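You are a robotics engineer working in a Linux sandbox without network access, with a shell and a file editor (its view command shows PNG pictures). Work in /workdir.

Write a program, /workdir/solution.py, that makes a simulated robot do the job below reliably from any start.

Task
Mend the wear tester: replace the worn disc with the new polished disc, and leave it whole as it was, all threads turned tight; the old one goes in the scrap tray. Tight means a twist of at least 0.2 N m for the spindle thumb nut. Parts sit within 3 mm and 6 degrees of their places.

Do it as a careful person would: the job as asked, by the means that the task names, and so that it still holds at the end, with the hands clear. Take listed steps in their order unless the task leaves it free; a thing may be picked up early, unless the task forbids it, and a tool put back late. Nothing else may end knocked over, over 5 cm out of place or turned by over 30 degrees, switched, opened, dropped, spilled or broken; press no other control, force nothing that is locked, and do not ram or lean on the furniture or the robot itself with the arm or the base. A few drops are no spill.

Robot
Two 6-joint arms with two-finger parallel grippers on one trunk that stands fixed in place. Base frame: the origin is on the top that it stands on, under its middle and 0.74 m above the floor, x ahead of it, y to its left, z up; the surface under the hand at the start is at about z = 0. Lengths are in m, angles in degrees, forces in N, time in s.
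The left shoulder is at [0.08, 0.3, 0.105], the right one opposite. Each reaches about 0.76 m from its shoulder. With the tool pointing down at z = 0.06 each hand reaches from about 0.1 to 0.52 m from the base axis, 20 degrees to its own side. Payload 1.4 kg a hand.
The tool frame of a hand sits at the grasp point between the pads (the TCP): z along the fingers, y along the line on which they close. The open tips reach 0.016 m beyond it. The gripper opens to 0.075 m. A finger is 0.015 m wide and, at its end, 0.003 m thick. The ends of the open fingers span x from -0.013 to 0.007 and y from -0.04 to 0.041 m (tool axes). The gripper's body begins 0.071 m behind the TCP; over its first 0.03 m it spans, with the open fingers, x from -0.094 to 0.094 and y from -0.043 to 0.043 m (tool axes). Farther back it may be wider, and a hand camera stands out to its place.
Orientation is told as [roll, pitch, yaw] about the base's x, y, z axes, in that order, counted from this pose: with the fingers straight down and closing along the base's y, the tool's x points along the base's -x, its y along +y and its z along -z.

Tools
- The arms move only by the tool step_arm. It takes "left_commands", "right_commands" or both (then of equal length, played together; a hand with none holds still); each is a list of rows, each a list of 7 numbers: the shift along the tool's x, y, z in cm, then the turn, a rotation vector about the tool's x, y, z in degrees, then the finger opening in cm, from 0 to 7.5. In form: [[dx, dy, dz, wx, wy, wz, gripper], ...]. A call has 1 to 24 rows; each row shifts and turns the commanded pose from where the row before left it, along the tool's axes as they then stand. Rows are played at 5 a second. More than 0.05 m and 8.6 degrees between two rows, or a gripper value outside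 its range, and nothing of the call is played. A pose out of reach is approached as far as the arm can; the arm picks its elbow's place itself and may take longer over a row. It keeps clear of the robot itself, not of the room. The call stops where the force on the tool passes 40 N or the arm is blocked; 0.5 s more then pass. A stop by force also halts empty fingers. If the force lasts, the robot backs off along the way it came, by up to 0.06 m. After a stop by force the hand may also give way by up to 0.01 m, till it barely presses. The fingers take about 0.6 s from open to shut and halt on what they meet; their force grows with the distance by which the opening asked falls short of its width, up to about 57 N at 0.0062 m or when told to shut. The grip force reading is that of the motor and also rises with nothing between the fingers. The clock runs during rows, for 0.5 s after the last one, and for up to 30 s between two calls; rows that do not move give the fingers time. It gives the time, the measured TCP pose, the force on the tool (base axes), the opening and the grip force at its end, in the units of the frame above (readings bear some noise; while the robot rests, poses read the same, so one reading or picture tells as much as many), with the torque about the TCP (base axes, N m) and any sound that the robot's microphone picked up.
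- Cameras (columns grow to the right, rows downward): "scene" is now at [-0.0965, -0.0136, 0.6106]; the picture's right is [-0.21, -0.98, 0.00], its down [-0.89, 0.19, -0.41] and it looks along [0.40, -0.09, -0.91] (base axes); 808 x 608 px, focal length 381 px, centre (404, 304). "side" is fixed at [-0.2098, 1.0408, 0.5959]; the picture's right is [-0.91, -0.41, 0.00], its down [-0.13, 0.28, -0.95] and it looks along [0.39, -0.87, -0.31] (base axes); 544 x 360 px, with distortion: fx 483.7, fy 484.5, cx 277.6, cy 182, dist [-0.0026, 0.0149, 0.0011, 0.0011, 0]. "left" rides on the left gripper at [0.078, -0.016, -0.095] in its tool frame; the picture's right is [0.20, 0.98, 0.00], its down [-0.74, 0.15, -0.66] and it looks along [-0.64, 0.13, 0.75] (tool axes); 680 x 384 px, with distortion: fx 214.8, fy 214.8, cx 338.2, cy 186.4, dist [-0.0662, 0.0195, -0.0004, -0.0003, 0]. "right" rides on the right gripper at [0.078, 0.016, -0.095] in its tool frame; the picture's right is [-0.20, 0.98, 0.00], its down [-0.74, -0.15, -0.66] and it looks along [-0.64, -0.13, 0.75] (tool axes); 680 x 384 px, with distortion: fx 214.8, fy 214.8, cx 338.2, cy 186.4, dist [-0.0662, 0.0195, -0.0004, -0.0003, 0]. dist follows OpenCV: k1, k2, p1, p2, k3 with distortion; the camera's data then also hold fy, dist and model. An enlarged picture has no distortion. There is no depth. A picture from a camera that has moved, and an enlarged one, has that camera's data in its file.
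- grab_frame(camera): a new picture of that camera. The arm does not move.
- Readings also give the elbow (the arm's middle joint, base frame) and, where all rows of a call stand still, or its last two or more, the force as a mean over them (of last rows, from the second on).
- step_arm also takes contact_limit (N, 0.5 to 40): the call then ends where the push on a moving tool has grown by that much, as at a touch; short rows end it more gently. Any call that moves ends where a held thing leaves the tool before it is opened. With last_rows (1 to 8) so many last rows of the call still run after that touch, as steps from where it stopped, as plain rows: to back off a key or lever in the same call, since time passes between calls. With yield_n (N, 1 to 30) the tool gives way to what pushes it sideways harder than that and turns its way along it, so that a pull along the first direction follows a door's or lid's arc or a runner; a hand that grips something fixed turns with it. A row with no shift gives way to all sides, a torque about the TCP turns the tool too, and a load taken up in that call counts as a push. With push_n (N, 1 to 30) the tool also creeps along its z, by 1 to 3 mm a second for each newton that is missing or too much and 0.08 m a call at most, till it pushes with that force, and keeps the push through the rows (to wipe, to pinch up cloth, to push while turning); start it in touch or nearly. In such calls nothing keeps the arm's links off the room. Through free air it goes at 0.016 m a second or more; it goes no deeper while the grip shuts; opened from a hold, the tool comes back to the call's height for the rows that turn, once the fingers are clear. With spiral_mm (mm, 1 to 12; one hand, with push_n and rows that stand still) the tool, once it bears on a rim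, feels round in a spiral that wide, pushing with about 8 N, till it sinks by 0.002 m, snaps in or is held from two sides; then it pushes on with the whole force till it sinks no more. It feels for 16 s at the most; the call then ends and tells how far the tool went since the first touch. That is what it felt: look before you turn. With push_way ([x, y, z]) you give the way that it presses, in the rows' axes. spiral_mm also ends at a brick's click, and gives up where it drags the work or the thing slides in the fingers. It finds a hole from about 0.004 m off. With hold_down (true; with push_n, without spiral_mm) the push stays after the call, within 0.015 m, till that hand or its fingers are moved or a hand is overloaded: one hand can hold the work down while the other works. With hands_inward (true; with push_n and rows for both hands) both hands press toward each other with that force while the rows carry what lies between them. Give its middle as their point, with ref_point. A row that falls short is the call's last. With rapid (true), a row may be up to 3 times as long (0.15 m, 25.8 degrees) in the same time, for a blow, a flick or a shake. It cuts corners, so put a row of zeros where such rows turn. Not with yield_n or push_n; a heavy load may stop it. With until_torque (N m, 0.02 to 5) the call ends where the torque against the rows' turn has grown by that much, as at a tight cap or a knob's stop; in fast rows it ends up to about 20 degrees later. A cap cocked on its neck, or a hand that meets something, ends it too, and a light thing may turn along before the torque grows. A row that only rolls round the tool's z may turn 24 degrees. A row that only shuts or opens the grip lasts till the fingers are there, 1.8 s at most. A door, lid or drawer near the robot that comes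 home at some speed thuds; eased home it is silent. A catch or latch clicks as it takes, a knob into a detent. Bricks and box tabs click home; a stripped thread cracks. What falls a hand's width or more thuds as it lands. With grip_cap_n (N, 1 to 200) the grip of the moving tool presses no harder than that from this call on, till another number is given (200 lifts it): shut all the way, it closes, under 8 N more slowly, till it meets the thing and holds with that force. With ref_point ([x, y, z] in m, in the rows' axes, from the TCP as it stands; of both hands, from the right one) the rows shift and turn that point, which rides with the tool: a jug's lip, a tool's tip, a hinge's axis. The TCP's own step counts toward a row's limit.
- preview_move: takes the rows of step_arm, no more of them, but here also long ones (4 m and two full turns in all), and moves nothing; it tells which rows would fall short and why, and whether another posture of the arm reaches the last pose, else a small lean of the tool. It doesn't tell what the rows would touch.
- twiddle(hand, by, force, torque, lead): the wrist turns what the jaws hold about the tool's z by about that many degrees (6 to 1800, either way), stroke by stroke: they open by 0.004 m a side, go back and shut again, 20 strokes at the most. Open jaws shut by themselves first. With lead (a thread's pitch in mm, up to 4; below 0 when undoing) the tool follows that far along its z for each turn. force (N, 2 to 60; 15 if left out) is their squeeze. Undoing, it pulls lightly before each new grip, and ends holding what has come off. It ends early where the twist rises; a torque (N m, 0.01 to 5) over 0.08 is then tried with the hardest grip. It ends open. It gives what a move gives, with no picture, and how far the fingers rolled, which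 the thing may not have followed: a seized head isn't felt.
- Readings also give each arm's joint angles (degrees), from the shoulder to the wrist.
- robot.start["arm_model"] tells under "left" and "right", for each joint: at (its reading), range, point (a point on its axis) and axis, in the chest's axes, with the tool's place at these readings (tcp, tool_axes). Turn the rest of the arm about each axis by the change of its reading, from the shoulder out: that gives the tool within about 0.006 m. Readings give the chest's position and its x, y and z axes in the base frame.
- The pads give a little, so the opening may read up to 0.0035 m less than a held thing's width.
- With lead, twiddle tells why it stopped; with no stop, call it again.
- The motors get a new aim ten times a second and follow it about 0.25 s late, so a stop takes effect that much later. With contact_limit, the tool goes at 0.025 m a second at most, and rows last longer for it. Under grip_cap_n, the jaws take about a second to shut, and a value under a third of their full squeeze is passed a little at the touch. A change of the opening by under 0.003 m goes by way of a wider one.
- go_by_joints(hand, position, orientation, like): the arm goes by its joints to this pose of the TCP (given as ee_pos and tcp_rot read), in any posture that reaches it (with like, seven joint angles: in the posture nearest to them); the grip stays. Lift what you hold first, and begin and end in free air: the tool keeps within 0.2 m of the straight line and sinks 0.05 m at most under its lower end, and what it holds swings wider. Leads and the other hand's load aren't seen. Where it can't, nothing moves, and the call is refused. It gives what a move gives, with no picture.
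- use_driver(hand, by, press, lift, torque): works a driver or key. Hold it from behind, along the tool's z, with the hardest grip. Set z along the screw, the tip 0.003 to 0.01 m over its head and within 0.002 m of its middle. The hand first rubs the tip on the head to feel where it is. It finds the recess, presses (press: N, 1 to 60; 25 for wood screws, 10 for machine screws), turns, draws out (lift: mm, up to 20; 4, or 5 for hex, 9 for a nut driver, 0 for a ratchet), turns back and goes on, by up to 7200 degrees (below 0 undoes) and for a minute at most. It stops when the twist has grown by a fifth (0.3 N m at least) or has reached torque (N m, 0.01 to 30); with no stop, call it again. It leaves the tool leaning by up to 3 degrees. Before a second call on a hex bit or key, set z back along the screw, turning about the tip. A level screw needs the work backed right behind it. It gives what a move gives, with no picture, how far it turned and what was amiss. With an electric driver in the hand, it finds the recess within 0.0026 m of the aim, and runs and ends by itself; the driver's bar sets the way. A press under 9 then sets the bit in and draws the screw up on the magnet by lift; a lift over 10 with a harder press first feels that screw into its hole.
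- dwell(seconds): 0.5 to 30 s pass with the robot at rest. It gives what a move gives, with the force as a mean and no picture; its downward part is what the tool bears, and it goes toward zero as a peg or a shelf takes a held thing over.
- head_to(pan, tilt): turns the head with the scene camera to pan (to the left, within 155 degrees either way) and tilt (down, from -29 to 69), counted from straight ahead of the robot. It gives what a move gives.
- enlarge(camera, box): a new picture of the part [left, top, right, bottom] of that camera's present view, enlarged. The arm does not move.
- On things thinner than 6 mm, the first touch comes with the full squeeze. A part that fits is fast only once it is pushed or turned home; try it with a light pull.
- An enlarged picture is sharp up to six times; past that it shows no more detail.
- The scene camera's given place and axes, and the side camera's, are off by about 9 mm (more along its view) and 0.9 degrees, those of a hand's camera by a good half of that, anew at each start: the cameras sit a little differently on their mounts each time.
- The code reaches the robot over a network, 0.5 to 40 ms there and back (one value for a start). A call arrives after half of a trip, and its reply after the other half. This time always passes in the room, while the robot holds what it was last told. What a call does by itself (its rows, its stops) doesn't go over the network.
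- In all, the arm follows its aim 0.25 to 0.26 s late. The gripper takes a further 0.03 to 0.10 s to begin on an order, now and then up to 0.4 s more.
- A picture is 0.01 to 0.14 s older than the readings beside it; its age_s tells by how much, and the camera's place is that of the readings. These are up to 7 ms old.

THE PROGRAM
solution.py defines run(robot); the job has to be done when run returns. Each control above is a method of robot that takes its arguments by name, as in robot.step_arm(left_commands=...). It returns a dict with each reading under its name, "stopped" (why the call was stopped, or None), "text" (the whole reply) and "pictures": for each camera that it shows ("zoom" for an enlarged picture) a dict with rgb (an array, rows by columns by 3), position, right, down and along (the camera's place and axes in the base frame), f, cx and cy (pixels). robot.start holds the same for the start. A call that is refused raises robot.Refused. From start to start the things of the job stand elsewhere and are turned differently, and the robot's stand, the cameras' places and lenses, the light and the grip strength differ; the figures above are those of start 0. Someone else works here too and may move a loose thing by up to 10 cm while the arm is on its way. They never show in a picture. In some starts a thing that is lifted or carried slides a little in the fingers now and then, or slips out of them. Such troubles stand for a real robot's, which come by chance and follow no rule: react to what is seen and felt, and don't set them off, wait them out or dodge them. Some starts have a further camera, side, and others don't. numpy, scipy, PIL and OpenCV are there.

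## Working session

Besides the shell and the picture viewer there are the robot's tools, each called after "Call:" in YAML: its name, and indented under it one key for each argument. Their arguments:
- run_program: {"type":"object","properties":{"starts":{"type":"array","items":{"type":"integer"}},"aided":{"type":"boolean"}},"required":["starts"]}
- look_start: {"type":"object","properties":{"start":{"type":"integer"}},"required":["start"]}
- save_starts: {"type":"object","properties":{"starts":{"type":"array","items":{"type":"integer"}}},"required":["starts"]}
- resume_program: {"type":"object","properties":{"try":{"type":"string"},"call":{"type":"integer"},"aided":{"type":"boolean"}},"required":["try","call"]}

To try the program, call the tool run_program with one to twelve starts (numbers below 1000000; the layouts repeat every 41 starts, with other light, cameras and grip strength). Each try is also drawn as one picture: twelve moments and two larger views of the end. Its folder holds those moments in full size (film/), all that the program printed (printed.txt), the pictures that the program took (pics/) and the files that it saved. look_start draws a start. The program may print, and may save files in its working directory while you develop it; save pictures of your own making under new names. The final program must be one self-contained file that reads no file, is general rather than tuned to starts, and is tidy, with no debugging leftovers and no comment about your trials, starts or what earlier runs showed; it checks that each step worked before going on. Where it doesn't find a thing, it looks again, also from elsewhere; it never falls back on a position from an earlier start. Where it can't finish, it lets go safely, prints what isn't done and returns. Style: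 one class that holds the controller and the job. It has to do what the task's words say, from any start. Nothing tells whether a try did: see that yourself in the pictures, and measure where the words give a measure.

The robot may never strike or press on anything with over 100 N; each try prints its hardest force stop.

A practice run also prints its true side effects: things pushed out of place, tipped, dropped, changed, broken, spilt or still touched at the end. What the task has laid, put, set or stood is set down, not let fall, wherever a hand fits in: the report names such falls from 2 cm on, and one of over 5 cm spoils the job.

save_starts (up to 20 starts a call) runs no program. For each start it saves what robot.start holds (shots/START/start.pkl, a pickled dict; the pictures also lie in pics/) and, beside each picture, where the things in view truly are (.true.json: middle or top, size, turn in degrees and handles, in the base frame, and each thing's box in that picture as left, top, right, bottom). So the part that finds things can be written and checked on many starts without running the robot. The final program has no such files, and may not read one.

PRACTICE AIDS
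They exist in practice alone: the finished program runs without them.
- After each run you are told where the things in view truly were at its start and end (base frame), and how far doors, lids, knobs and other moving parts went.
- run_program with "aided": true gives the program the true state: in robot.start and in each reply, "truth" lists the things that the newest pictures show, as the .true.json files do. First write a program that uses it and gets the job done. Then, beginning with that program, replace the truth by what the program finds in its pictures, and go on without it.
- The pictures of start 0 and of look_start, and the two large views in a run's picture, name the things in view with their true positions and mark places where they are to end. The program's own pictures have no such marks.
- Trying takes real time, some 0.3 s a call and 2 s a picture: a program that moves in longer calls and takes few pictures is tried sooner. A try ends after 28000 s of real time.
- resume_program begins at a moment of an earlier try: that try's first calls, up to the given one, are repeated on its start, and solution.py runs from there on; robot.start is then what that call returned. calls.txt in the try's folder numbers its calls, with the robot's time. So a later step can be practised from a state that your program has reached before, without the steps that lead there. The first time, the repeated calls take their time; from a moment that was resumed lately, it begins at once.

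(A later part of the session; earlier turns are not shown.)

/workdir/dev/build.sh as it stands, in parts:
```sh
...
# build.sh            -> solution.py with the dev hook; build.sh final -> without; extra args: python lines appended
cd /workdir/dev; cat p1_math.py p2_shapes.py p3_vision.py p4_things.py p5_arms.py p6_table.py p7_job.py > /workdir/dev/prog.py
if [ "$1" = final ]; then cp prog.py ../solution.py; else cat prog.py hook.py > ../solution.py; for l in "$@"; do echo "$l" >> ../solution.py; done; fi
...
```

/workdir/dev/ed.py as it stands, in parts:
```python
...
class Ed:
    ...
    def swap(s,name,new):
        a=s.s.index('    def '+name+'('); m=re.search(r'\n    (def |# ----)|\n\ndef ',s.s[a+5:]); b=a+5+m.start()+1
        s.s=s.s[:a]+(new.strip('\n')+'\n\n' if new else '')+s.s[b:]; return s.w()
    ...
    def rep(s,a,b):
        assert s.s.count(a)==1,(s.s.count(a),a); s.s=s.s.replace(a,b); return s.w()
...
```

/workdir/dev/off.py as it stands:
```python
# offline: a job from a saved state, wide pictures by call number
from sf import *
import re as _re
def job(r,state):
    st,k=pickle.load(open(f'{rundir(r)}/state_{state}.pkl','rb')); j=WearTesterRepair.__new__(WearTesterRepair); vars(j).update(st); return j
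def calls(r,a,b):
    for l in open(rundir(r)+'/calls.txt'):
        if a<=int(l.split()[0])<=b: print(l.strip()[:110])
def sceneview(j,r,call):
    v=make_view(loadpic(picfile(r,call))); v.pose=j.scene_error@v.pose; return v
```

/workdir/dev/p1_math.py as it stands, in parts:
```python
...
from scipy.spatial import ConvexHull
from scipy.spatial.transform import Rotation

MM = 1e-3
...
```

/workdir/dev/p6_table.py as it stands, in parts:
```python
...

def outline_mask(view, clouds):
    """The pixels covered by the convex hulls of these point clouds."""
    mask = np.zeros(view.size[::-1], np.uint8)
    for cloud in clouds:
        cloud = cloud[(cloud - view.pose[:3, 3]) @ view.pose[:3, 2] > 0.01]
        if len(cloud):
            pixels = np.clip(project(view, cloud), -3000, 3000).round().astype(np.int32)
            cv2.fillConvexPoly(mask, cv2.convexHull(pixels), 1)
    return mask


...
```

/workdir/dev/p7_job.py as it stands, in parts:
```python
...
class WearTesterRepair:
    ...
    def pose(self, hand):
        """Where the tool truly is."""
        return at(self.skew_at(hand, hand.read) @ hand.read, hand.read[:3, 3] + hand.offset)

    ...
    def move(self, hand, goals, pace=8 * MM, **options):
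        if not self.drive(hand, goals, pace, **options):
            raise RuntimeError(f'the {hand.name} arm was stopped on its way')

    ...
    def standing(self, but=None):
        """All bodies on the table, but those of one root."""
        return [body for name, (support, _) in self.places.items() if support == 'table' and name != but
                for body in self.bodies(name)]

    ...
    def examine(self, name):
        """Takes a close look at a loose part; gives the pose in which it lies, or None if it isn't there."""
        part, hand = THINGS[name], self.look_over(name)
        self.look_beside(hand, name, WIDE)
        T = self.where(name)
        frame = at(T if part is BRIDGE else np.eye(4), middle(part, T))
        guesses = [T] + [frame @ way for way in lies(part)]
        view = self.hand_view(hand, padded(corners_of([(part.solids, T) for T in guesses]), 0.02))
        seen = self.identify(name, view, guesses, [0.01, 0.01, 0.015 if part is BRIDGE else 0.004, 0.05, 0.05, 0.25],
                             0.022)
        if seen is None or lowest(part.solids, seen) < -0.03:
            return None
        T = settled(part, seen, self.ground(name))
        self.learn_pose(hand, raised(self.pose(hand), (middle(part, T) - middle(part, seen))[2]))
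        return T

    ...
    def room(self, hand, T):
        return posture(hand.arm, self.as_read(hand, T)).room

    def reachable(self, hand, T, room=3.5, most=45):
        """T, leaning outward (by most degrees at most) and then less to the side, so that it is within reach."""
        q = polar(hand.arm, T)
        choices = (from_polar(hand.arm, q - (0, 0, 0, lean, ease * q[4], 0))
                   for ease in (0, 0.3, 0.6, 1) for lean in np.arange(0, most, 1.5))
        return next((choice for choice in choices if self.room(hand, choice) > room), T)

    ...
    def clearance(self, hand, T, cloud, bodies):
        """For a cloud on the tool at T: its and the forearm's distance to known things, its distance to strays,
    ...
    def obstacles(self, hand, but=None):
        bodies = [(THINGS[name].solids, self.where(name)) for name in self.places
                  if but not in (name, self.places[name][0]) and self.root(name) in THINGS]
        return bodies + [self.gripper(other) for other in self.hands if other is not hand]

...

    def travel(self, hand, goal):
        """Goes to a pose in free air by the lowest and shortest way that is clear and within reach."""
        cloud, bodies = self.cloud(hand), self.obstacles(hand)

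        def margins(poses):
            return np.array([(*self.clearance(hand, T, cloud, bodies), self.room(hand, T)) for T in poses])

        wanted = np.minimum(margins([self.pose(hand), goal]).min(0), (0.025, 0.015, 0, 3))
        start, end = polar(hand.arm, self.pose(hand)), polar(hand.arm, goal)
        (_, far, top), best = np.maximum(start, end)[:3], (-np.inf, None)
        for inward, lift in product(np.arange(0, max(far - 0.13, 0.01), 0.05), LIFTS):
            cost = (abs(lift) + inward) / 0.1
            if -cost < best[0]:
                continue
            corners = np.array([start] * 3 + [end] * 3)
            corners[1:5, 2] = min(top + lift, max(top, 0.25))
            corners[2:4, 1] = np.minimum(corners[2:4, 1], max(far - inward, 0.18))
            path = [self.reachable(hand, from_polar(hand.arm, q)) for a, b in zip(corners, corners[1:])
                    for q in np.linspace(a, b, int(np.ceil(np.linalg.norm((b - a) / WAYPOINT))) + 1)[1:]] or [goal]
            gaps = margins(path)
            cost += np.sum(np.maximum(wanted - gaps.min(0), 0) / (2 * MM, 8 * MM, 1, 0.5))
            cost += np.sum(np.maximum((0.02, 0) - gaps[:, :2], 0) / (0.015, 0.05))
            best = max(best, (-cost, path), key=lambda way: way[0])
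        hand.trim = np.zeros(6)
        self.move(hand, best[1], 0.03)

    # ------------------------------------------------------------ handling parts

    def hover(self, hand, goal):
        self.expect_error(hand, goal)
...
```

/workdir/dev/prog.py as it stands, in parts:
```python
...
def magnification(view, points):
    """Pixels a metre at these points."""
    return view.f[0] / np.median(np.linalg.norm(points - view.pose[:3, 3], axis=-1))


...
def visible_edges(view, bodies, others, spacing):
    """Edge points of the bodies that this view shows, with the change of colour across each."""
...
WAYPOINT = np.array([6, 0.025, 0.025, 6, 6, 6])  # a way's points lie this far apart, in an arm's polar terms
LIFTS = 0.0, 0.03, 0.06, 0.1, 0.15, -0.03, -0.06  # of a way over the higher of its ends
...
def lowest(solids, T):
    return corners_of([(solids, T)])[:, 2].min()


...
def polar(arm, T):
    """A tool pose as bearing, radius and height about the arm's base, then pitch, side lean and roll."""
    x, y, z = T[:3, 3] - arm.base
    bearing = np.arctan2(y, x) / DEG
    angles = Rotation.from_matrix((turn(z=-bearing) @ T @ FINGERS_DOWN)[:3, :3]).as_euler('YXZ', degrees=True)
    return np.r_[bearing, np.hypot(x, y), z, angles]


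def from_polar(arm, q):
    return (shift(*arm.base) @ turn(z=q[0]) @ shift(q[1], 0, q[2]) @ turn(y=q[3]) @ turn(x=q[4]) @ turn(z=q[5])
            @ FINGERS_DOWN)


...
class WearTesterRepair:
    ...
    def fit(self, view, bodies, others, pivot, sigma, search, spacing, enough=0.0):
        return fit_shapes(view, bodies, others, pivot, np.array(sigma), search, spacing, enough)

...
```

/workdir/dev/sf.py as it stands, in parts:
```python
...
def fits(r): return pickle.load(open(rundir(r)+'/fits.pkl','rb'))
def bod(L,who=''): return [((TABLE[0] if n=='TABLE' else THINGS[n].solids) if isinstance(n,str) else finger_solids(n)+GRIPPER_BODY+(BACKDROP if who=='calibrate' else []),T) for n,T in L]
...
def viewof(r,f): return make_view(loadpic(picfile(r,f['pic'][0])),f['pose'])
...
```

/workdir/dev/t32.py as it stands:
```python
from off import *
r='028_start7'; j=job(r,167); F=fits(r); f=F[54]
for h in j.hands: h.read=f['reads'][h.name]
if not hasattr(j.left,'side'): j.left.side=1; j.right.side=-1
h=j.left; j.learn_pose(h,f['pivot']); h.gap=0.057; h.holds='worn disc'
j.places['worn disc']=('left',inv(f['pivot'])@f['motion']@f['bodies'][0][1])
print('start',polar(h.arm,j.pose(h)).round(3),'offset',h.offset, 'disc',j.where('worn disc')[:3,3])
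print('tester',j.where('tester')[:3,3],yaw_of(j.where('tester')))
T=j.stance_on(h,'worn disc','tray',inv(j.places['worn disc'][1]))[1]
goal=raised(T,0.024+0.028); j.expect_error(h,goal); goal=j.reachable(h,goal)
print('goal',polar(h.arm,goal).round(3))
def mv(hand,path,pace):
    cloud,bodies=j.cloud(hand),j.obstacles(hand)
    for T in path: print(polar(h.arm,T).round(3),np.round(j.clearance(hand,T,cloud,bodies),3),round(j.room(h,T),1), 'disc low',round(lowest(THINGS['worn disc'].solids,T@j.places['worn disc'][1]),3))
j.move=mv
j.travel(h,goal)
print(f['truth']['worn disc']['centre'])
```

View /workdir/dev/m.png

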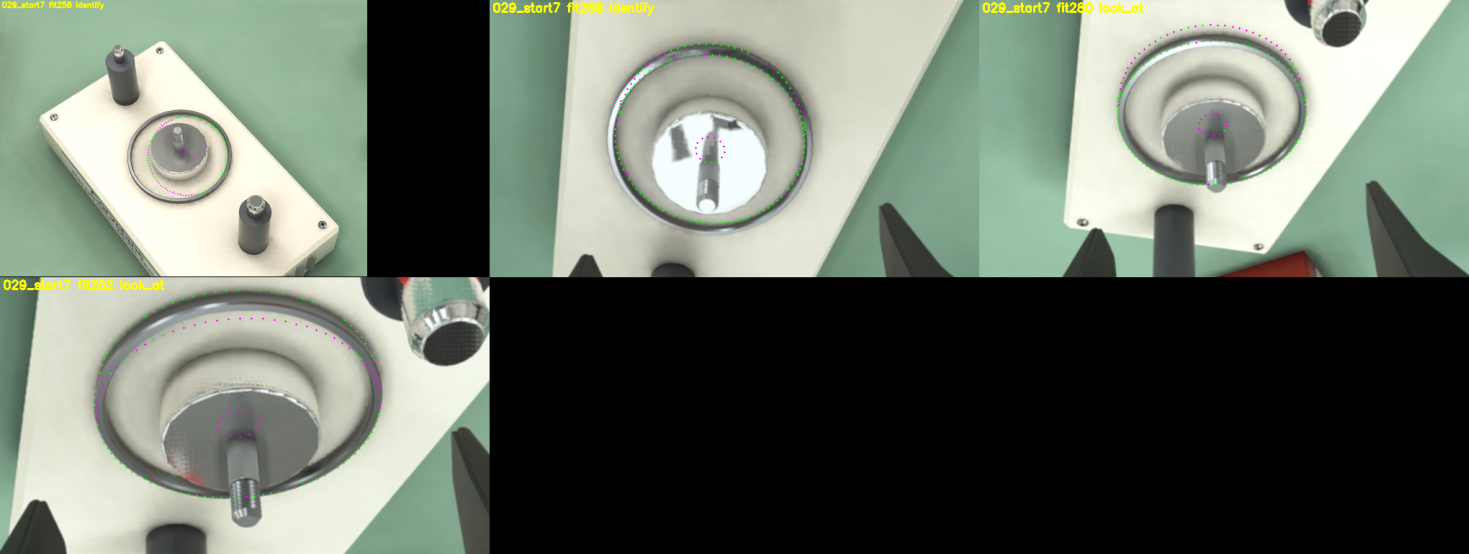

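```bash
cd /workdir/dev; cat p3_vision.py p2_shapes.py
```

```text
# ---------------------------------------------------------------- fitting shapes to pictures

def make_view(picture, pose=None):
    """A picture with its lens; pose is the camera's (x right, y down, z along the view)."""
    if pose is None:
        axes = np.array([picture['right'], picture['down'], picture['along']]).T
        pose = shift(*picture['position'])
        pose[:3, :3] = Rotation.from_matrix(axes).as_matrix()
    rgb = np.asarray(picture['rgb'], np.float32)
    return NS(rgb=rgb, pose=pose, dist=picture.get('dist'), size=np.array(rgb.shape[1::-1]),
              f=np.array([picture['f'], picture.get('fy', picture['f'])]),
              c=np.array([picture['cx'], picture['cy']]) - 0.5)


def project(view, points):
    local = carry(inv(view.pose), points)
    xy = local[..., :2] / np.maximum(local[..., 2:], MM)
    if view.dist is not None:
        k1, k2, p1, p2, k3 = view.dist
        x, y = xy[..., 0], xy[..., 1]
        r2 = np.minimum(x * x + y * y, 6.0)
        gain = 1 + r2 * (k1 + r2 * (k2 + r2 * k3))
        xy = np.stack([x * gain + 2 * p1 * x * y + p2 * (r2 + 2 * x * x),
                       y * gain + 2 * p2 * x * y + p1 * (r2 + 2 * y * y)], -1)
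    return xy * view.f + view.c


def in_picture(view, pixels, margin=0.0):
    return np.all((pixels >= margin) & (pixels <= view.size - 1 - margin), -1)


def magnification(view, points):
    """Pixels a metre at these points."""
    return view.f[0] / np.median(np.linalg.norm(points - view.pose[:3, 3], axis=-1))


def back_project(view, pixels, height):
    """Where the rays through these pixels meet a level plane."""
    xy = (np.asarray(pixels, float).reshape(-1, 2) - view.c) / view.f
    if view.dist is not None:
        xy = cv2.undistortPoints(xy[:, None], np.eye(3), np.array(view.dist, float))[:, 0]
    rays = np.c_[xy, np.ones(len(xy))] @ view.pose[:3, :3].T
    eye = view.pose[:3, 3]
    return eye + rays * ((height - eye[2]) / np.minimum(rays[:, 2], -1e-6))[:, None]


def sample(image, pixels):
    grid = np.asarray(pixels, np.float32).reshape(len(pixels), -1, 2)
    values = cv2.remap(image, grid, None, cv2.INTER_LINEAR, borderMode=cv2.BORDER_REPLICATE)
    return values.reshape(np.shape(pixels)[:-1] + image.shape[2:])


def cast(bodies, eye, points, grow=0.0):
    """For rays from the eye through the points: the first hit (1 = at the point) and its colour."""
    first = np.full(len(points), np.inf)
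    colour = np.full((len(points), 3), np.nan)
    for solids, T in bodies:
        origin = carry(inv(T), eye)
        rays = carry(inv(T), points) - origin
        for solid in solids:
            if solid.planes is None:
                continue
            slope = rays @ solid.planes[:, :3].T
            outside = solid.planes[:, :3] @ origin + solid.planes[:, 3] - grow
            t = -outside / np.where(np.abs(slope) < 1e-12, 1e-12, slope)
            entries = np.where(slope < 0, t, -np.inf)
            enter, leave = entries.max(1), np.where(slope < 0, np.inf, t).min(1)
            hit = (enter < leave) & (enter > 0) & (enter < first)
            facing_up = solid.planes[entries[hit].argmax(1), :3] @ T[2, :3]
            first[hit] = enter[hit]
            colour[hit] = np.outer(0.75 + 0.25 * np.maximum(facing_up, 0), solid.colour)
    return first, colour


def contours(bodies, eye, spacing):
    """Points and tangents along the bodies' edges and silhouettes, and each point's solid."""
    points, tangents, owners = [], [], []
    for solids, T in bodies:
        origin = carry(inv(T), eye)
        for solid in solids:
            lines, curves = list(solid.lines), []
            if solid.barrel is not None:
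                x, r0, r1, z0, z1 = solid.barrel
                away = origin[:2] - (x, 0)
                radius = r0 + (r1 - r0) * (origin[2] - z0) / (z1 - z0)
                spread = np.arccos(np.clip(radius / max(np.linalg.norm(away), 1e-9), -1, 1))
                for a in np.arctan2(away[1], away[0]) + np.array([spread, -spread]):
                    lines.append(np.array([(x + r * np.cos(a), r * np.sin(a), z) for r, z in ((r0, z0), (r1, z1))]))
            for a, b in lines:
                n = max(int(np.linalg.norm(b - a) / spacing + 0.37), 1)
                curves.append((a + np.outer((np.arange(n) + 0.75) / (n + 0.5), b - a), np.tile(unit(b - a), (n, 1))))
            for x, y, z, radius in solid.rings:
                n = max(int(2 * np.pi * radius / spacing + 0.37), 12)
                cos, sin = np.cos(np.arange(n) * 2 * np.pi / n), np.sin(np.arange(n) * 2 * np.pi / n)
                curves.append((np.c_[x + radius * cos, y + radius * sin, np.full(n, z)], np.c_[-sin, cos, 0 * cos]))
            for curve, tangent in curves:
                for side in (1, -1) if solid.wire else (1,):
                    outward = unit(np.cross(side * tangent, curve - origin))
                    points.append(carry(T, curve + solid.wire * outward))
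                    tangents.append(side * tangent @ T[:3, :3].T)
                    owners += [solid] * len(curve)
    return np.vstack(points), np.vstack(tangents), owners


def visible_edges(view, bodies, others, spacing):
    """Edge points of the bodies that this view shows, with the change of colour across each."""
    eye, scene = view.pose[:3, 3], bodies + others
    points, tangents, owners = contours(bodies, eye, spacing)
    ahead = (points - eye) @ view.pose[:3, 2] > 0.02
    index = np.flatnonzero(ahead & in_picture(view, project(view, points), 3))
    wire = np.array([owners[i].wire for i in index])
    clearance = (cast(scene, eye, points[index], -0.35 * MM)[0] - 1) * np.linalg.norm(points[index] - eye, axis=1)
    index = index[clearance > -2 * wire]
    points, across = points[index], unit(np.cross(tangents[index], points[index] - eye))
    pixels = project(view, points)
    along = unit(project(view, points + 0.1 * MM * tangents[index]) - pixels)
    normal = np.c_[-along[:, 1], along[:, 0]]
    normal *= np.sign(np.sum(normal * (project(view, points + MM * across) - pixels), 1))[:, None]
    (far_a, colour_a), (far_b, colour_b) = (cast(scene, eye, points + side * 0.8 * MM * across) for side in (-1, 1))
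    far_a, far_b = ((far - 1) * np.linalg.norm(points - eye, axis=1) for far in (far_a, far_b))
    keep = np.minimum(far_a, far_b) > -9 * MM
    for k, i in enumerate(index):
        if owners[i].wire:
            colour_a[k] = owners[i].colour
        elif owners[i].planes is None:
            colour_a[k] = np.nan
        elif owners[i].outline_only:
            keep[k] &= np.ptp(np.nan_to_num(unit(np.array([colour_a[k], colour_b[k]]))), axis=0).max() > 1e-6
    change = colour_b - colour_a
    keep &= ~(np.linalg.norm(change, axis=1) < 12)
    return NS(index=index[keep], points=points[keep], pixels=pixels[keep], normal=normal[keep],
              along=along[keep], change=unit(change[keep]), rough=np.array([owners[i].rough for i in index[keep]]))


def edge_strength(gradient, change):
    """How well colour gradients (edge, place, rgb) match the expected changes; 0 to 1."""
    size = np.linalg.norm(gradient, axis=-1)
    signed = np.sum(gradient * change[:, None], -1)
    signed = np.where(signed > 0.45 * size, signed, 0.0)
    strength = np.where(np.isnan(change[:, :1]), 0.6 * size, signed)
    return strength / (strength + 12.0)


def match_edges(view, edges, reach):
    """Pixel offset along each normal to the best picture edge, and that edge's strength."""
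    steps = np.arange(-reach - 3, reach + 3.01, 0.5)
    line = edges.pixels[:, None] + steps[:, None] * edges.normal[:, None]
    profile = sum(sample(view.rgb, line + k * edges.along[:, None]) for k in (-1.5, 0, 1.5)) / 3
    strength = edge_strength(2 * gaussian_filter1d(profile, 1.6, axis=1, order=1), edges.change)
    left, mid, right = strength[:, :-2], strength[:, 1:-1], strength[:, 2:]
    peaks = (mid > left) & (mid >= right) & (mid > 0.17) & (np.abs(steps[1:-1]) <= reach)
    merit = peaks * mid * np.exp(-0.5 * (steps[1:-1] / (0.7 * reach)) ** 2)
    rows, best = np.arange(len(merit)), merit.argmax(1)
    a, b, c = left[rows, best], mid[rows, best], right[rows, best]
    fine = np.clip(0.25 * (a - c) / np.minimum(a - 2 * b + c, -1e-9), -0.25, 0.25)
    return steps[1:-1][best] + fine, np.where(merit[rows, best] > 0, b, 0.0)


def likely_shifts(view, edges, reach, count):
    """The picture shifts, up to reach pixels, at which the expected edges show best."""
    pick = np.linspace(0, len(edges.pixels) - 1, min(len(edges.pixels), 260)).astype(int)
    step = max(reach / 16, 1.0)
    soft = cv2.GaussianBlur(view.rgb, (0, 0), step)
    span = np.arange(-reach, reach + 0.01, step)
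    grid = np.stack(np.meshgrid(span, span), -1).reshape(-1, 2)
    spots, reach_out = edges.pixels[pick, None] + grid, step * edges.normal[pick, None]
    gradient = (sample(soft, spots + reach_out) - sample(soft, spots - reach_out)) / 2
    score = edge_strength(gradient, edges.change[pick]).mean(0).reshape(len(span), -1)
    peaks = np.flatnonzero((score == maximum_filter(score, 5)) & (score > 0.75 * score.max()))
    return grid[peaks[np.argsort(-score.ravel()[peaks])][:count]]


def pixel_jacobian(view, points, pivot):
    """Pixels per small motion of the points, the motion given in the pivot's frame."""
    base = project(view, points)
    moved = [carry(pivot @ motion(1e-5 * e) @ inv(pivot), points) for e in np.eye(6)]
    return np.stack([(project(view, m) - base) / 1e-5 for m in moved], -1)


def fit_shapes(view, bodies, others, pivot, sigma, search, spacing, enough=0.0):
    """Moves the bodies as one until their edges lie on those in the view.

    sigma is the expected error (3 shifts, 3 turns in the pivot's frame) and search the farthest
    that an edge may be off (m). Until it finds the share enough of the edges, it tries again from
    scattered poses. Gives the motion, the share of edges found and their number.
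    """
    prior = np.diag(1 / np.square(sigma))

    def moved(d):
        D = pivot @ motion(d) @ inv(pivot)
        return D, [(solids, D @ T) for solids, T in bodies]

    def refine(d, reaches):
        for reach in reaches:
            D, now = moved(d)
            edges = visible_edges(view, now, others, spacing)
            if len(edges.points) == 0:
                return NS(d=d, motion=D, count=0, share=0.0, merit=0.0, evidence=0.0)
            scale = max(0.55 * MM * magnification(view, edges.points), 1.0)
            offset, strength = match_edges(view, edges, reach * scale)
            J = pixel_jacobian(view, edges.points, at(pivot, carry(D, pivot[:3, 3])))
            J, offset = np.einsum('ni,nij->nj', edges.normal, J) / np.sqrt(scale), offset / np.sqrt(scale)
            step = np.zeros(6)
            for width in np.array([1.6, 1.2, 0.9, 0.7, 0.7]) * reach:
                weight = strength * np.maximum(1 - ((offset - J @ step) / width) ** 2, 0) ** 2
                information = J.T @ (weight[:, None] * J) + prior
                step = np.linalg.solve(information, J.T @ (weight * offset) - prior @ d)
            d = np.r_[d[:3] + step[:3], rotvec(motion(step) @ motion(d))]
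        good = (strength > 0) & (np.abs(offset - J @ step) < np.maximum(edges.rough / (0.55 * MM) * np.sqrt(scale), 1))
        return NS(d=d, motion=moved(d)[0], count=int(good.sum()), share=good.mean(),
                  merit=weight.sum() / (len(good) + 20), evidence=weight.sum() - 0.2 * len(good))

    def attempt(d):
        edges, starts = visible_edges(view, moved(d)[1], others, spacing), [d]
        reach = search * magnification(view, edges.points) if len(edges.points) >= 8 else 0
        if reach > 4:
            J = pixel_jacobian(view, edges.points, pivot)
            gain = np.linalg.solve(np.einsum('nij,nik->jk', J, J) / len(J) + prior, J.mean(0).T)
            starts += [d + gain @ s for s in likely_shifts(view, edges, reach, 3) if np.abs(s).max() > 2]
        best = max((refine(start, (7, 5, 3.5)) for start in starts), key=lambda found: found.merit)
        return refine(best.d, (3, 2.5, 2))

    best = attempt(np.zeros(6))
    for d in np.random.default_rng(0).normal(0, 1.5, (12, 6)) * sigma:
        if best.share < enough:
            best = max(best, attempt(d), key=lambda found: found.evidence)
    return best

# ---------------------------------------------------------------- shapes (given in mm)

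GREEN, WHITE, RED, PALE = (135, 170, 145), (230, 226, 216), (200, 38, 46), (160, 170, 160)
YELLOW, BLUE, BRASS = (232, 190, 35), (32, 52, 140), (175, 135, 50)
DARK, BROWN, STRIPE, METAL = (62, 62, 66), (135, 100, 80), (25, 95, 70), (np.nan,) * 3


def solid(corners, colour, lines=(), rings=(), barrel=None, wire=0.0, outline_only=False, rough=0.0):
    """A convex body and those of its edges that are looked for; they may be rough by so much. With no corners
    it is a mere mark, or a wire of the given radius."""
    corners = np.array(corners, float).reshape(-1, 3) * MM
    planes = np.unique(ConvexHull(corners).equations.round(7), axis=0) if len(corners) else None
    return NS(corners=corners, planes=planes, colour=np.array(colour, float), wire=wire * MM, rough=rough * MM,
              outline_only=outline_only, lines=[np.array(line, float) * MM for line in lines],
              rings=[np.array(ring, float) * MM for ring in rings],
              barrel=None if barrel is None else np.array(barrel, float) * MM)


def cylinder(radius, z0, z1, colour, x=0.0, edges='top foot side', bevel=0.0, rough=0.0):
    """An upright cylinder; its rims are taken at the middle of their bevel."""
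    rim, foot, top = radius - bevel / 2, z0 + bevel / 2, z1 - bevel / 2
    corners = [(x + rim * np.cos(a), rim * np.sin(a), z) for a in np.arange(32) * np.pi / 16 for z in (foot, top)]
    rings = [(x, 0, z, rim) for name, z in (('foot', foot), ('top', top)) if name in edges]
    barrel = (x, radius, radius, z0 + bevel, z1 - bevel) if 'side' in edges else None
    return solid(corners, colour, rings=rings, barrel=barrel, rough=rough)


def cone(r0, z0, r1, z1, colour):
    """An upright cone from radius r0 at z0 to a blunt tip of radius r1 at z1."""
    corners = [(r * np.cos(a), r * np.sin(a), z) for a in np.arange(16) * np.pi / 8 for r, z in ((r0, z0), (r1, z1))]
    return solid(corners, colour, rings=[(0, 0, z1, r1)], barrel=(0, r0, r1, z0, z1))


def block(x0, x1, y0, y1, z0, z1, colour, corner=0.0, bevel=0.0, edges=True):
    """An upright box whose upright edges are cut by corner and whose level ones by bevel."""
    levels = [(z0, bevel), (z0 + bevel, 0), (z1 - bevel, 0), (z1, bevel)] if bevel else [(z0, 0), (z1, 0)]
    lines = []
    for z, inset in levels:
        lines += [[(x0 + corner, y, z), (x1 - corner, y, z)] for y in (y0 + inset, y1 - inset)]
        lines += [[(x, y0 + corner, z), (x, y1 - corner, z)] for x in (x0 + inset, x1 - inset)]
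    return solid(lines, colour, lines if edges else (), outline_only=bevel > 0)


def hexagon(across, z0, z1, colour):
    """An upright six-sided prism with two flats facing along y."""
    rim = [(across / 3 ** 0.5 * np.cos(a), across / 3 ** 0.5 * np.sin(a)) for a in np.arange(7) * np.pi / 3]
    lines = [[(*a, z), (*b, z)] for a, b in zip(rim, rim[1:]) for z in (z0, z1)]
    return solid(lines, colour, lines + [[(*a, z0), (*a, z1)] for a in rim[1:]], outline_only=True)


def corners_of(bodies):
    return np.vstack([carry(T, solid.corners) for solids, T in bodies for solid in solids])


def surface_points(solids, spacing):
    """Points spread over the faces of the solids."""
    clouds = []
    for corners in (s.corners for s in solids if len(s.corners)):
        for a, b, c in corners[ConvexHull(corners).simplices]:
            n = int(max(np.linalg.norm(b - a), np.linalg.norm(c - a), np.linalg.norm(c - b)) / spacing) + 1
            u, v = np.triu_indices(n + 1)
            clouds.append(a + np.outer(u / n, b - a) + np.outer(1 - v / n, c - a))
    points = np.vstack(clouds)
    return points[np.unique((points / spacing).round(), axis=0, return_index=True)[1]]


def distance_to_bodies(points, bodies):
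    """Each point's distance to the nearest solid (a lower bound, negative inside)."""
    nearest = np.full(len(points), np.inf)
    for solids, T in bodies:
        local = carry(inv(T), points)
        for solid in solids:
            if solid.planes is not None:
                nearest = np.minimum(nearest, (solid.planes[:, :3] @ local.T + solid.planes[:, 3:]).max(0))
    return nearest


def distance_to_segment(points, a, b):
    s = np.clip((points - a) @ (b - a) / max((b - a) @ (b - a), 1e-9), 0, 1)
    return np.linalg.norm(points - a - np.outer(s, b - a), axis=1)
```

```bash
cd /workdir/dev; mkdir -p bak29; cp p*.py hook.py bak29/; cat > e_11.py <<'EOF'
from ed import Ed
j=Ed('p7_job.py')
j.swap('travel','''
    def travel(self, hand, goal):
        """Goes to a pose in free air by the lowest and shortest way that is clear and within reach. Only near
        its ends may the way be as tight as they are."""
        cloud, bodies, ends = self.cloud(hand), self.obstacles(hand), [self.pose(hand), goal]

        def margins(poses):
            return np.array([(*self.clearance(hand, T, cloud, bodies), self.room(hand, T)) for T in poses])

        tight, (start, end) = margins(ends), [polar(hand.arm, T) for T in ends]
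        (_, far, top), best = np.maximum(start, end)[:3], (-np.inf, None)
        for inward, lift in product(np.arange(0, max(far - 0.13, 0.01), 0.05), LIFTS):
            cost = (abs(lift) + inward) / 0.1
            if -cost < best[0]:
                continue
            corners = np.array([start] * 3 + [end] * 3)
            corners[1:5, 2] = min(top + lift, max(top, 0.25))
            corners[2:4, 1] = np.minimum(corners[2:4, 1], max(far - inward, 0.18))
            path = [self.reachable(hand, from_polar(hand.arm, q)) for a, b in zip(corners, corners[1:])
                    for q in np.linspace(a, b, int(np.ceil(np.linalg.norm((b - a) / WAYPOINT))) + 1)[1:]] or [goal]
            away = np.array([[np.linalg.norm((T - E)[:2, 3]) for E in ends] for T in path])
            wanted = np.minimum((tight + away[..., None] * (0.4, 0.2, 0, 0)).min(1), (0.03, 0.015, 0, 3))
            gaps = margins(path)
            cost += np.sum(np.maximum(wanted - gaps, 0).max(0) / (2 * MM, 8 * MM, 1, 0.5))
            cost += np.sum(np.maximum((0.02, 0) - gaps[:, :2], 0) / (0.015, 0.05))
            best = max(best, (-cost, path), key=lambda way: way[0])
        hand.trim = np.zeros(6)
        self.move(hand, best[1], 0.03)
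''')
t=Ed('p6_table.py')
t.rep('''def outline_mask(view, clouds):''','''def mimicked(view, body, others):
    """Whether the body's edges mostly lie where the view would show those of the others anyway."""
    own, known = (visible_edges(view, bodies, [], MM) for bodies in ([body], others))
    reach = 1.5 * MM * magnification(view, body[1][None, :3, 3])
    return np.mean(cdist(own.pixels, known.pixels).min(1, initial=np.inf) < reach) > 0.45


def outline_mask(view, clouds):''')
Ed('p1_math.py').rep('from scipy.spatial.transform','from scipy.spatial.distance import cdist\nfrom scipy.spatial.transform')
j.rep('''        if seen is None or lowest(part.solids, seen) < -0.03:
            return None
''','''        if seen is None or lowest(part.solids, seen) < -0.03 or mimicked(view, (part.solids, seen), self.standing(name)):
            return None
''')
EOF
python3 e_11.py; ./build.sh; python3 t32.py; cat sf.py | head -50
```

```text
start [-61.488   0.373   0.115  -6.782  -6.413 -37.374] offset [ 0.00156544 -0.03741446  0.00331904] disc [ 0.23649678 -0.0308705   0.09738483]
tester [ 0.23761232 -0.03067749  0.        ] -149.3808663206145
goal [-18.039   0.329   0.074  -7.884  -4.449 -35.387]
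[-61.488   0.373   0.135  -6.782  -6.413 -37.374] [ 0.033  0.154 -0.   ] 10.7 disc low 0.117
[-61.488   0.373   0.155  -6.782  -6.413 -37.374] [ 0.039  0.154 -0.   ] 5.9 disc low 0.137
[-61.488   0.373   0.175  -9.782  -6.413 -37.374] [ 0.048  0.146 -0.   ] 4.9 disc low 0.157
[-56.057   0.367   0.175  -9.92   -6.167 -37.126] [ 0.048  0.15  -0.   ] 5.3 disc low 0.157
[-50.626   0.362   0.175  -8.558  -5.922 -36.877] [ 0.048  0.156 -0.   ] 3.7 disc low 0.157
[-45.195   0.356   0.175  -8.695  -5.676 -36.629] [ 0.049  0.136 -0.   ] 4.1 disc low 0.157
[-39.764   0.351   0.175  -8.833  -5.431 -36.381] [ 0.049  0.136 -0.   ] 4.4 disc low 0.157
[-34.333   0.345   0.175  -8.971  -5.185 -36.132] [ 0.067  0.15  -0.   ] 4.7 disc low 0.157
[-28.902   0.34    0.175  -9.108  -4.94  -35.884] [ 0.095  0.159 -0.   ] 5.0 disc low 0.157
[-23.47    0.335   0.175  -9.246  -4.694 -35.636] [ 0.113  0.138 -0.   ] 5.3 disc low 0.157
[-18.039   0.329   0.175  -7.884  -4.449 -35.387] [ 0.13   0.124 -0.   ] 3.8 disc low 0.158
[-18.039   0.329   0.155  -7.884  -4.449 -35.387] [ 0.11   0.124 -0.   ] 8.7 disc low 0.137
[-18.039   0.329   0.134  -7.884  -4.449 -35.387] [ 0.09   0.124 -0.   ] 13.4 disc low 0.117
[-18.039   0.329   0.114  -7.884  -4.449 -35.387] [ 0.069  0.124 -0.   ] 18.0 disc low 0.097
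[-18.039   0.329   0.094  -7.884  -4.449 -35.387] [ 0.049  0.124 -0.   ] 22.6 disc low 0.077
[-18.039   0.329   0.074  -7.884  -4.449 -35.387] [ 0.037  0.124 -0.   ] 27.1 disc low 0.056
[0.236, -0.005, 0.103]
# show fits: sf.py run fitno... [-c cols] [-s scale]
import os,sys,pickle,json,glob
sys.path.insert(0,'/workdir/dev')
from prog import *
from PIL import Image
def loadpic(f):
    d=json.load(open(f[:-4]+'.json')); d['rgb']=np.array(Image.open(f).convert('RGB')); return d
def rundir(r): return f'/workdir/runs/{r}'
def fits(r): return pickle.load(open(rundir(r)+'/fits.pkl','rb'))
def bod(L,who=''): return [((TABLE[0] if n=='TABLE' else THINGS[n].solids) if isinstance(n,str) else finger_solids(n)+GRIPPER_BODY+(BACKDROP if who=='calibrate' else []),T) for n,T in L]
def picfile(r,call):
    calls=[int(l.split()[0]) for l in open(rundir(r)+'/calls.txt') if 'grab_frame' in l or 'enlarge' in l]
    files=sorted((f for f in glob.glob(rundir(r)+'/pics/*.png') if int(os.path.basename(f).split('_')[0])>0),key=lambda f:int(os.path.basename(f).split('_')[0]))
    return files[calls[len(calls)-len(files):].index(call)]
def viewof(r,f): return make_view(loadpic(picfile(r,f['pic'][0])),f['pose'])
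def overlay(view,bodies,others=[],k=1,spacing=1.5*MM):
    im=cv2.resize(view.rgb.astype('uint8'),None,fx=k,fy=k,interpolation=cv2.INTER_CUBIC)
    e=visible_edges(view,bodies,others,spacing)
    if len(e.pixels):
      o,s=match_edges(view,e,4)
      for p,oo,ss in zip(e.pixels,o,s):
        u=((p+.5)*k-.5).round().astype(int)
        cv2.circle(im,tuple(map(int,u)),1,(0,255,0) if ss>0 and abs(oo)<1.5 else (255,0,255),-1)
    return im
def save(ims,cols=2,f='/workdir/dev/m.png',scale=1):
    ims=[cv2.resize(i,None,fx=384/608,fy=384/608,interpolation=cv2.INTER_AREA) if i.shape[0]==608 else i for i in ims]
    h=max(i.shape[0] for i in ims);w=max(i.shape[1] for i in ims)
    W=np.zeros((h*((len(ims)+cols-1)//cols),w*cols,3),'uint8')
    for k,i in enumerate(ims): W[k//cols*h:k//cols*h+i.shape[0],k%cols*w:k%cols*w+i.shape[1]]=i
    if scale!=1: W=cv2.resize(W,None,fx=scale,fy=scale,interpolation=cv2.INTER_AREA)
    Image.fromarray(W).save(f)
def show(r,k,dots=True):
    f=fits(r)[k]; v=viewof(r,f)
    im=overlay(v,[(s,f['motion']@T) for s,T in bod(f['bodies'],f['who'])],bod(f['others']),spacing=max(f['spacing'],2*MM)) if dots else v.rgb.astype('uint8')
    cv2.putText(im,f'{r} fit{k} {f["who"]}',(4,16),0,.55,(255,255,0),2); return im
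if __name__=='__main__':
    if os.path.exists('/workdir/dev/m.png'): os.remove('/workdir/dev/m.png')
    a=sys.argv[1:]; cols,scale=3,.72
    if '-c' in a: i=a.index('-c'); cols=int(a[i+1]); del a[i:i+2]
    if '-s' in a: i=a.index('-s'); scale=float(a[i+1]); del a[i:i+2]
    save([show(a[0],abs(int(k)),not k.startswith('-')) for k in a[1:]],cols,scale=scale)
```

```bash
cd /workdir/dev; cat > t40.py <<'EOF'
from off import *
import re
from scipy.spatial.distance import cdist
for d in sorted(glob.glob('/workdir/runs/02[2-9]_*')):
    r=os.path.basename(d)
    try: L=open(d+'/log.txt').read().split('\n'); F=fits(r)
    except Exception: continue
    for i,l in enumerate(L):
        m=re.match(r'  #(\d+) examined mid \[(.*?)\] tilt (\d+).*truth (\[.*?\]|None)',l)
        if not m: continue
        ks=[int(x) for ll in L[i-5:i] for x in re.findall(r'#%s fit(\d+) identify'%m[1],ll)]
        if not ks: continue
        f=F[ks[0]]
        try: v=viewof(r,f)
        except Exception: continue
        body=[(s,f['motion']@T) for s,T in bod(f['bodies'])][0]
        others=bod([o for o in f['others'] if isinstance(o[0],str) and o[0]!='TABLE'])
        own,known=(visible_edges(v,b,[],MM) for b in ([body],others))
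        reach=1.5*MM*magnification(v,body[1][None,:3,3])
        sh=np.mean(cdist(own.pixels,known.pixels).min(1,initial=np.inf)<reach)
        mid=np.array(m[2].split(),float); tr=eval(m[4]); err=np.linalg.norm(mid-tr)*1e3 if tr else -1
        if sh>0.12 or err>35: print(r,m[1],f['bodies'][0][0],'overlap %.2f share %.2f err %.0f'%(sh,f['share'],err))
EOF
python3 t40.py
```

```text
025_start105 398 bridge overlap 0.36 share 0.82 err -1
025_start105 424 pin overlap 0.34 share 0.51 err -1
025_start110 420 bridge overlap 0.14 share 0.79 err -1
027_start1 225 worn disc overlap 0.00 share 0.63 err 39
027_start18 459 pin overlap 0.12 share 0.68 err 6
027_start5 362 bridge overlap 0.26 share 0.58 err 934
027_start5 416 pin overlap 0.29 share 0.56 err 425
029_start10 149 nut overlap 0.16 share 0.83 err 5
029_start13 69 weight overlap 0.16 share 0.76 err 2
029_start7 218 new disc overlap 0.87 share 0.72 err 284
029_start7 240 new disc overlap 0.85 share 0.62 err 283
029_start7 261 new disc overlap 0.85 share 0.64 err 284
029_start7 283 new disc overlap 0.84 share 0.60 err 284
029_start7 305 new disc overlap 0.85 share 0.64 err 284
029_start7 328 new disc overlap 0.85 share 0.64 err 284
029_start7 351 new disc overlap 0.85 share 0.62 err 284
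```

```bash
cd /workdir/dev; grep -n "TEST DROP" -A400 ../runs/029_start8/log.txt | grep -E '==|!!|found|examined|plan|STOP|fingers|parking|touch' | cut -c1-200 | head -80
```

```text
48:!! TEST DROP ('bridge', 'table') #42
49-!! #43 the bridge slipped out of the fingers
50-!! back off #43
51-  #44 fingers 56 gap 55.9 force 0.0 F[-0.9, 0.3, -2.0]
52-== bridge -> table #45 t=68.8
68-  #52 examined mid [ 0.379 -0.225  0.017] tilt 90 yaw -128 |  truth [0.395, -0.236, 0.014] tilt 90 yaw -127.0
69-  #52 found bridge table mid [ 0.379 -0.225  0.017] tilt 90 yaw -128 | truth [0.395, -0.236, 0.014] tilt 90 yaw -127.0
76-  #55 found pin bridge mid [ 0.392 -0.254  0.016] tilt 93 yaw -128 | truth [0.394, -0.254, 0.013] tilt 93 yaw -126.0
77-== pin -> table #55 t=103.9
78-  plan merit -17.2 right [  7 335  25  -2  29 -43] w 22 down 81->81 cpu 0.3
84-  #63 fingers 0 gap 19.9 force 56.7 F[-2.1, -0.2, 3.6]
86-  parking [-80 250  26  -4  -7 120] 81->81 cpu 3.1
89-  #74 touch high 5.2 off[-4.5 -3.5 6.2|-1.4 0.7 0.2]
90-  #75 fingers 42 gap 41.7 force 0.0 F[0.5, 1.3, -0.6]
97-  #78 examined mid [ 0.105 -0.55   0.014] tilt 81 yaw -54 |  truth [0.093, -0.579, 0.013] tilt 91 yaw -51.0
98-  plan merit 3.3 right [ 17 351  22   0   0  36] w 12 down 40->0 cpu 0.1
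101-!! #81 the bridge is not where it was
102-!! back off #81
103-  #82 fingers 56 gap 55.8 force 0.1 F[-0.4, 0.1, 1.0]
104-== bridge -> table #83 t=185.6
120-  #91 examined mid [ 0.079 -0.561  0.019] tilt 128 yaw -51 |  truth [0.077, -0.573, 0.014] tilt 90 yaw -51.0
121-  #91 found bridge table mid [ 0.079 -0.561  0.019] tilt 128 yaw -51 | truth [0.077, -0.573, 0.014] tilt 90 yaw -51.0
122-  plan merit -6.2 right [-88 241  24 -25 -30  43] w 12 down 40->0 cpu 0.1
128-  #97 fingers 0 gap 11.7 force 56.8 F[0.0, 0.5, 0.1]
130-  parking [-47 336  18 -50  -2 -93] 40->0 cpu 1.5
133-  #107 touch high 11.6 off[1.8 1.7 8.2|-0.3 -0.9 0.3]
134-  #108 fingers 32 gap 31.6 force 0.0 F[-1.0, 0.2, -1.2]
141-  #111 examined mid [ 0.28  -0.567  0.015] tilt 90 yaw -141 |  truth [0.287, -0.594, 0.014] tilt 90 yaw -141.0
142-  plan merit 6.1 right [-47 347  22   0   0  86] w 12 down 40->0 cpu 0.1
148-  #118 fingers 0 gap 11.6 force 57.3 F[1.4, -1.7, 0.5]
150-  parking [-33 400  18 -29 -43  39] 40->0 cpu 1.6
153-  #128 touch high 13.1 off[0.4 -0.1 13.8|-1.4 -0.1 0.4]
154-  #129 fingers 32 gap 31.5 force 0.1 F[-0.9, 0.8, -0.9]
161-  #132 examined mid [ 0.378 -0.524  0.001] tilt 90 yaw 176 |  truth [0.382, -0.551, 0.014] tilt 90 yaw 176.0
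162-  plan merit -10.6 right [-34 407   8  -8   5  29] w 12 down 40->0 cpu 0.1
168-  #138 fingers 0 gap 11.8 force 57.2 F[-3.3, 1.5, -0.2]
170-  parking [-33 395  20 -31 -42  39] 40->0 cpu 1.6
173-  #147 touch high 10.3 off[-0.6 -1.6 11.0|-1.8 0.5 0.2]
174-  #148 fingers 32 gap 31.8 force 0.1 F[0.5, 0.8, 0.1]
181-  #151 examined mid [ 0.376 -0.52  -0.   ] tilt 90 yaw 172 |  truth [0.381, -0.549, 0.014] tilt 90 yaw 172.0
182-  plan merit -11.2 right [-33 404   7  -9   4  25] w 12 down 40->0 cpu 0.1
188-  #158 fingers 0 gap 11.6 force 56.6 F[-1.8, 2.2, 0.5]
190-  parking [-33 403  17 -33 -41  38] 40->0 cpu 1.7
193-  #167 touch high -1.8 off[0.8 -0.2 -1.3|-0.6 -0.3 -0.1]
194-  #168 fingers 32 gap 31.7 force 0.0 F[0.0, -0.4, -0.3]
201-  #171 examined mid [ 0.374 -0.524  0.001] tilt 90 yaw 168 |  truth [0.378, -0.551, 0.014] tilt 90 yaw 168.0
202-  plan merit -9.8 right [-34 405   9  -9   4  22] w 12 down 40->0 cpu 0.1
208-  #178 fingers 0 gap 11.7 force 57.0 F[-0.4, 0.4, -0.1]
210-  parking [-107  295   21  -34  -41   37] 40->0 cpu 1.6
213-  #187 touch high 17.6 off[-4.2 0.6 19.0|0.6 2.0 0.2]
214-  #188 fingers 32 gap 31.6 force 0.1 F[0.6, -0.7, -1.0]
221-  #191 examined mid [-0.039 -0.556  0.023] tilt 76 yaw 89 |  truth [-0.055, -0.585, 0.014] tilt 90 yaw 88.0
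222-  plan merit 6.8 right [-109  295   32   -4  -14   17] w 12 down 40->0 cpu 0.1
228-  #199 fingers 0 gap 11.9 force 56.8 F[-0.2, -0.2, 1.9]
230-  parking [-32 374  17 -27 -44  40] 40->0 cpu 1.6
233-  #209 touch high 15.2 off[-1.1 -2.6 16.2|-1.8 1.3 0.6]
234-  #210 fingers 32 gap 31.6 force 0.2 F[0.3, -0.1, -1.6]
241-  #213 examined mid [ 0.35  -0.508  0.003] tilt 90 yaw 179 |  truth [0.358, -0.535, 0.014] tilt 90 yaw 179.0
242-  plan merit -9.0 right [-34 375   9  -8   5  32] w 12 down 40->0 cpu 0.1
248-  #219 fingers 0 gap 11.5 force 56.9 F[1.1, -2.1, 1.3]
250-  parking [-33 366  21 -32 -41  38] 40->0 cpu 1.6
253-  #228 touch high 10.5 off[-0.4 -1.0 11.2|-1.9 0.3 0.3]
254-  #229 fingers 32 gap 31.7 force 0.1 F[-2.6, 0.4, -1.1]
261-  #232 examined mid [ 0.352 -0.506  0.   ] tilt 90 yaw 168 |  truth [0.357, -0.535, 0.014] tilt 90 yaw 168.0
262-  plan merit -11.1 right [-34 377   7  -9   4  22] w 12 down 40->0 cpu 0.1
268-  #239 fingers 0 gap 11.4 force 56.9 F[-1.2, 1.7, -0.3]
270-  parking [-33 371  17 -33 -41  38] 40->0 cpu 1.7
273-  #248 touch high -0.5 off[0.6 -0.2 -0.1|-0.3 -0.3 -0.0]
274-  #249 fingers 32 gap 31.8 force 0.0 F[1.3, 0.0, 0.0]
281-  #252 examined mid [ 0.352 -0.505  0.001] tilt 90 yaw 169 |  truth [0.356, -0.535, 0.014] tilt 90 yaw 169.0
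282-!! #252 the bridge cannot be taken in the right way
283-!! back off #252
284-  #253 fingers 95 gap 74.7 force 0.0 F[-0.5, 0.8, 0.6]
285-== bridge -> table #254 t=515.2
286-  plan merit -10.7 right [-34 376   8  -9   4  22] w 12 down 40->0 cpu 0.1
292-  #262 fingers 0 gap 11.8 force 57.4 F[-1.0, 1.4, 1.5]
294-  parking [-33 375  17 -33 -41  38] 40->0 cpu 1.7
297-  #272 touch high -2.1 off[0.6 -0.6 -1.5|-0.4 0.0 0.4]
298-  #273 fingers 32 gap 31.8 force 0.0 F[0.7, -0.7, -0.9]
305-  #276 examined mid [ 0.351 -0.507  0.003] tilt 90 yaw 169 |  truth [0.356, -0.535, 0.014] tilt 90 yaw 169.0
```

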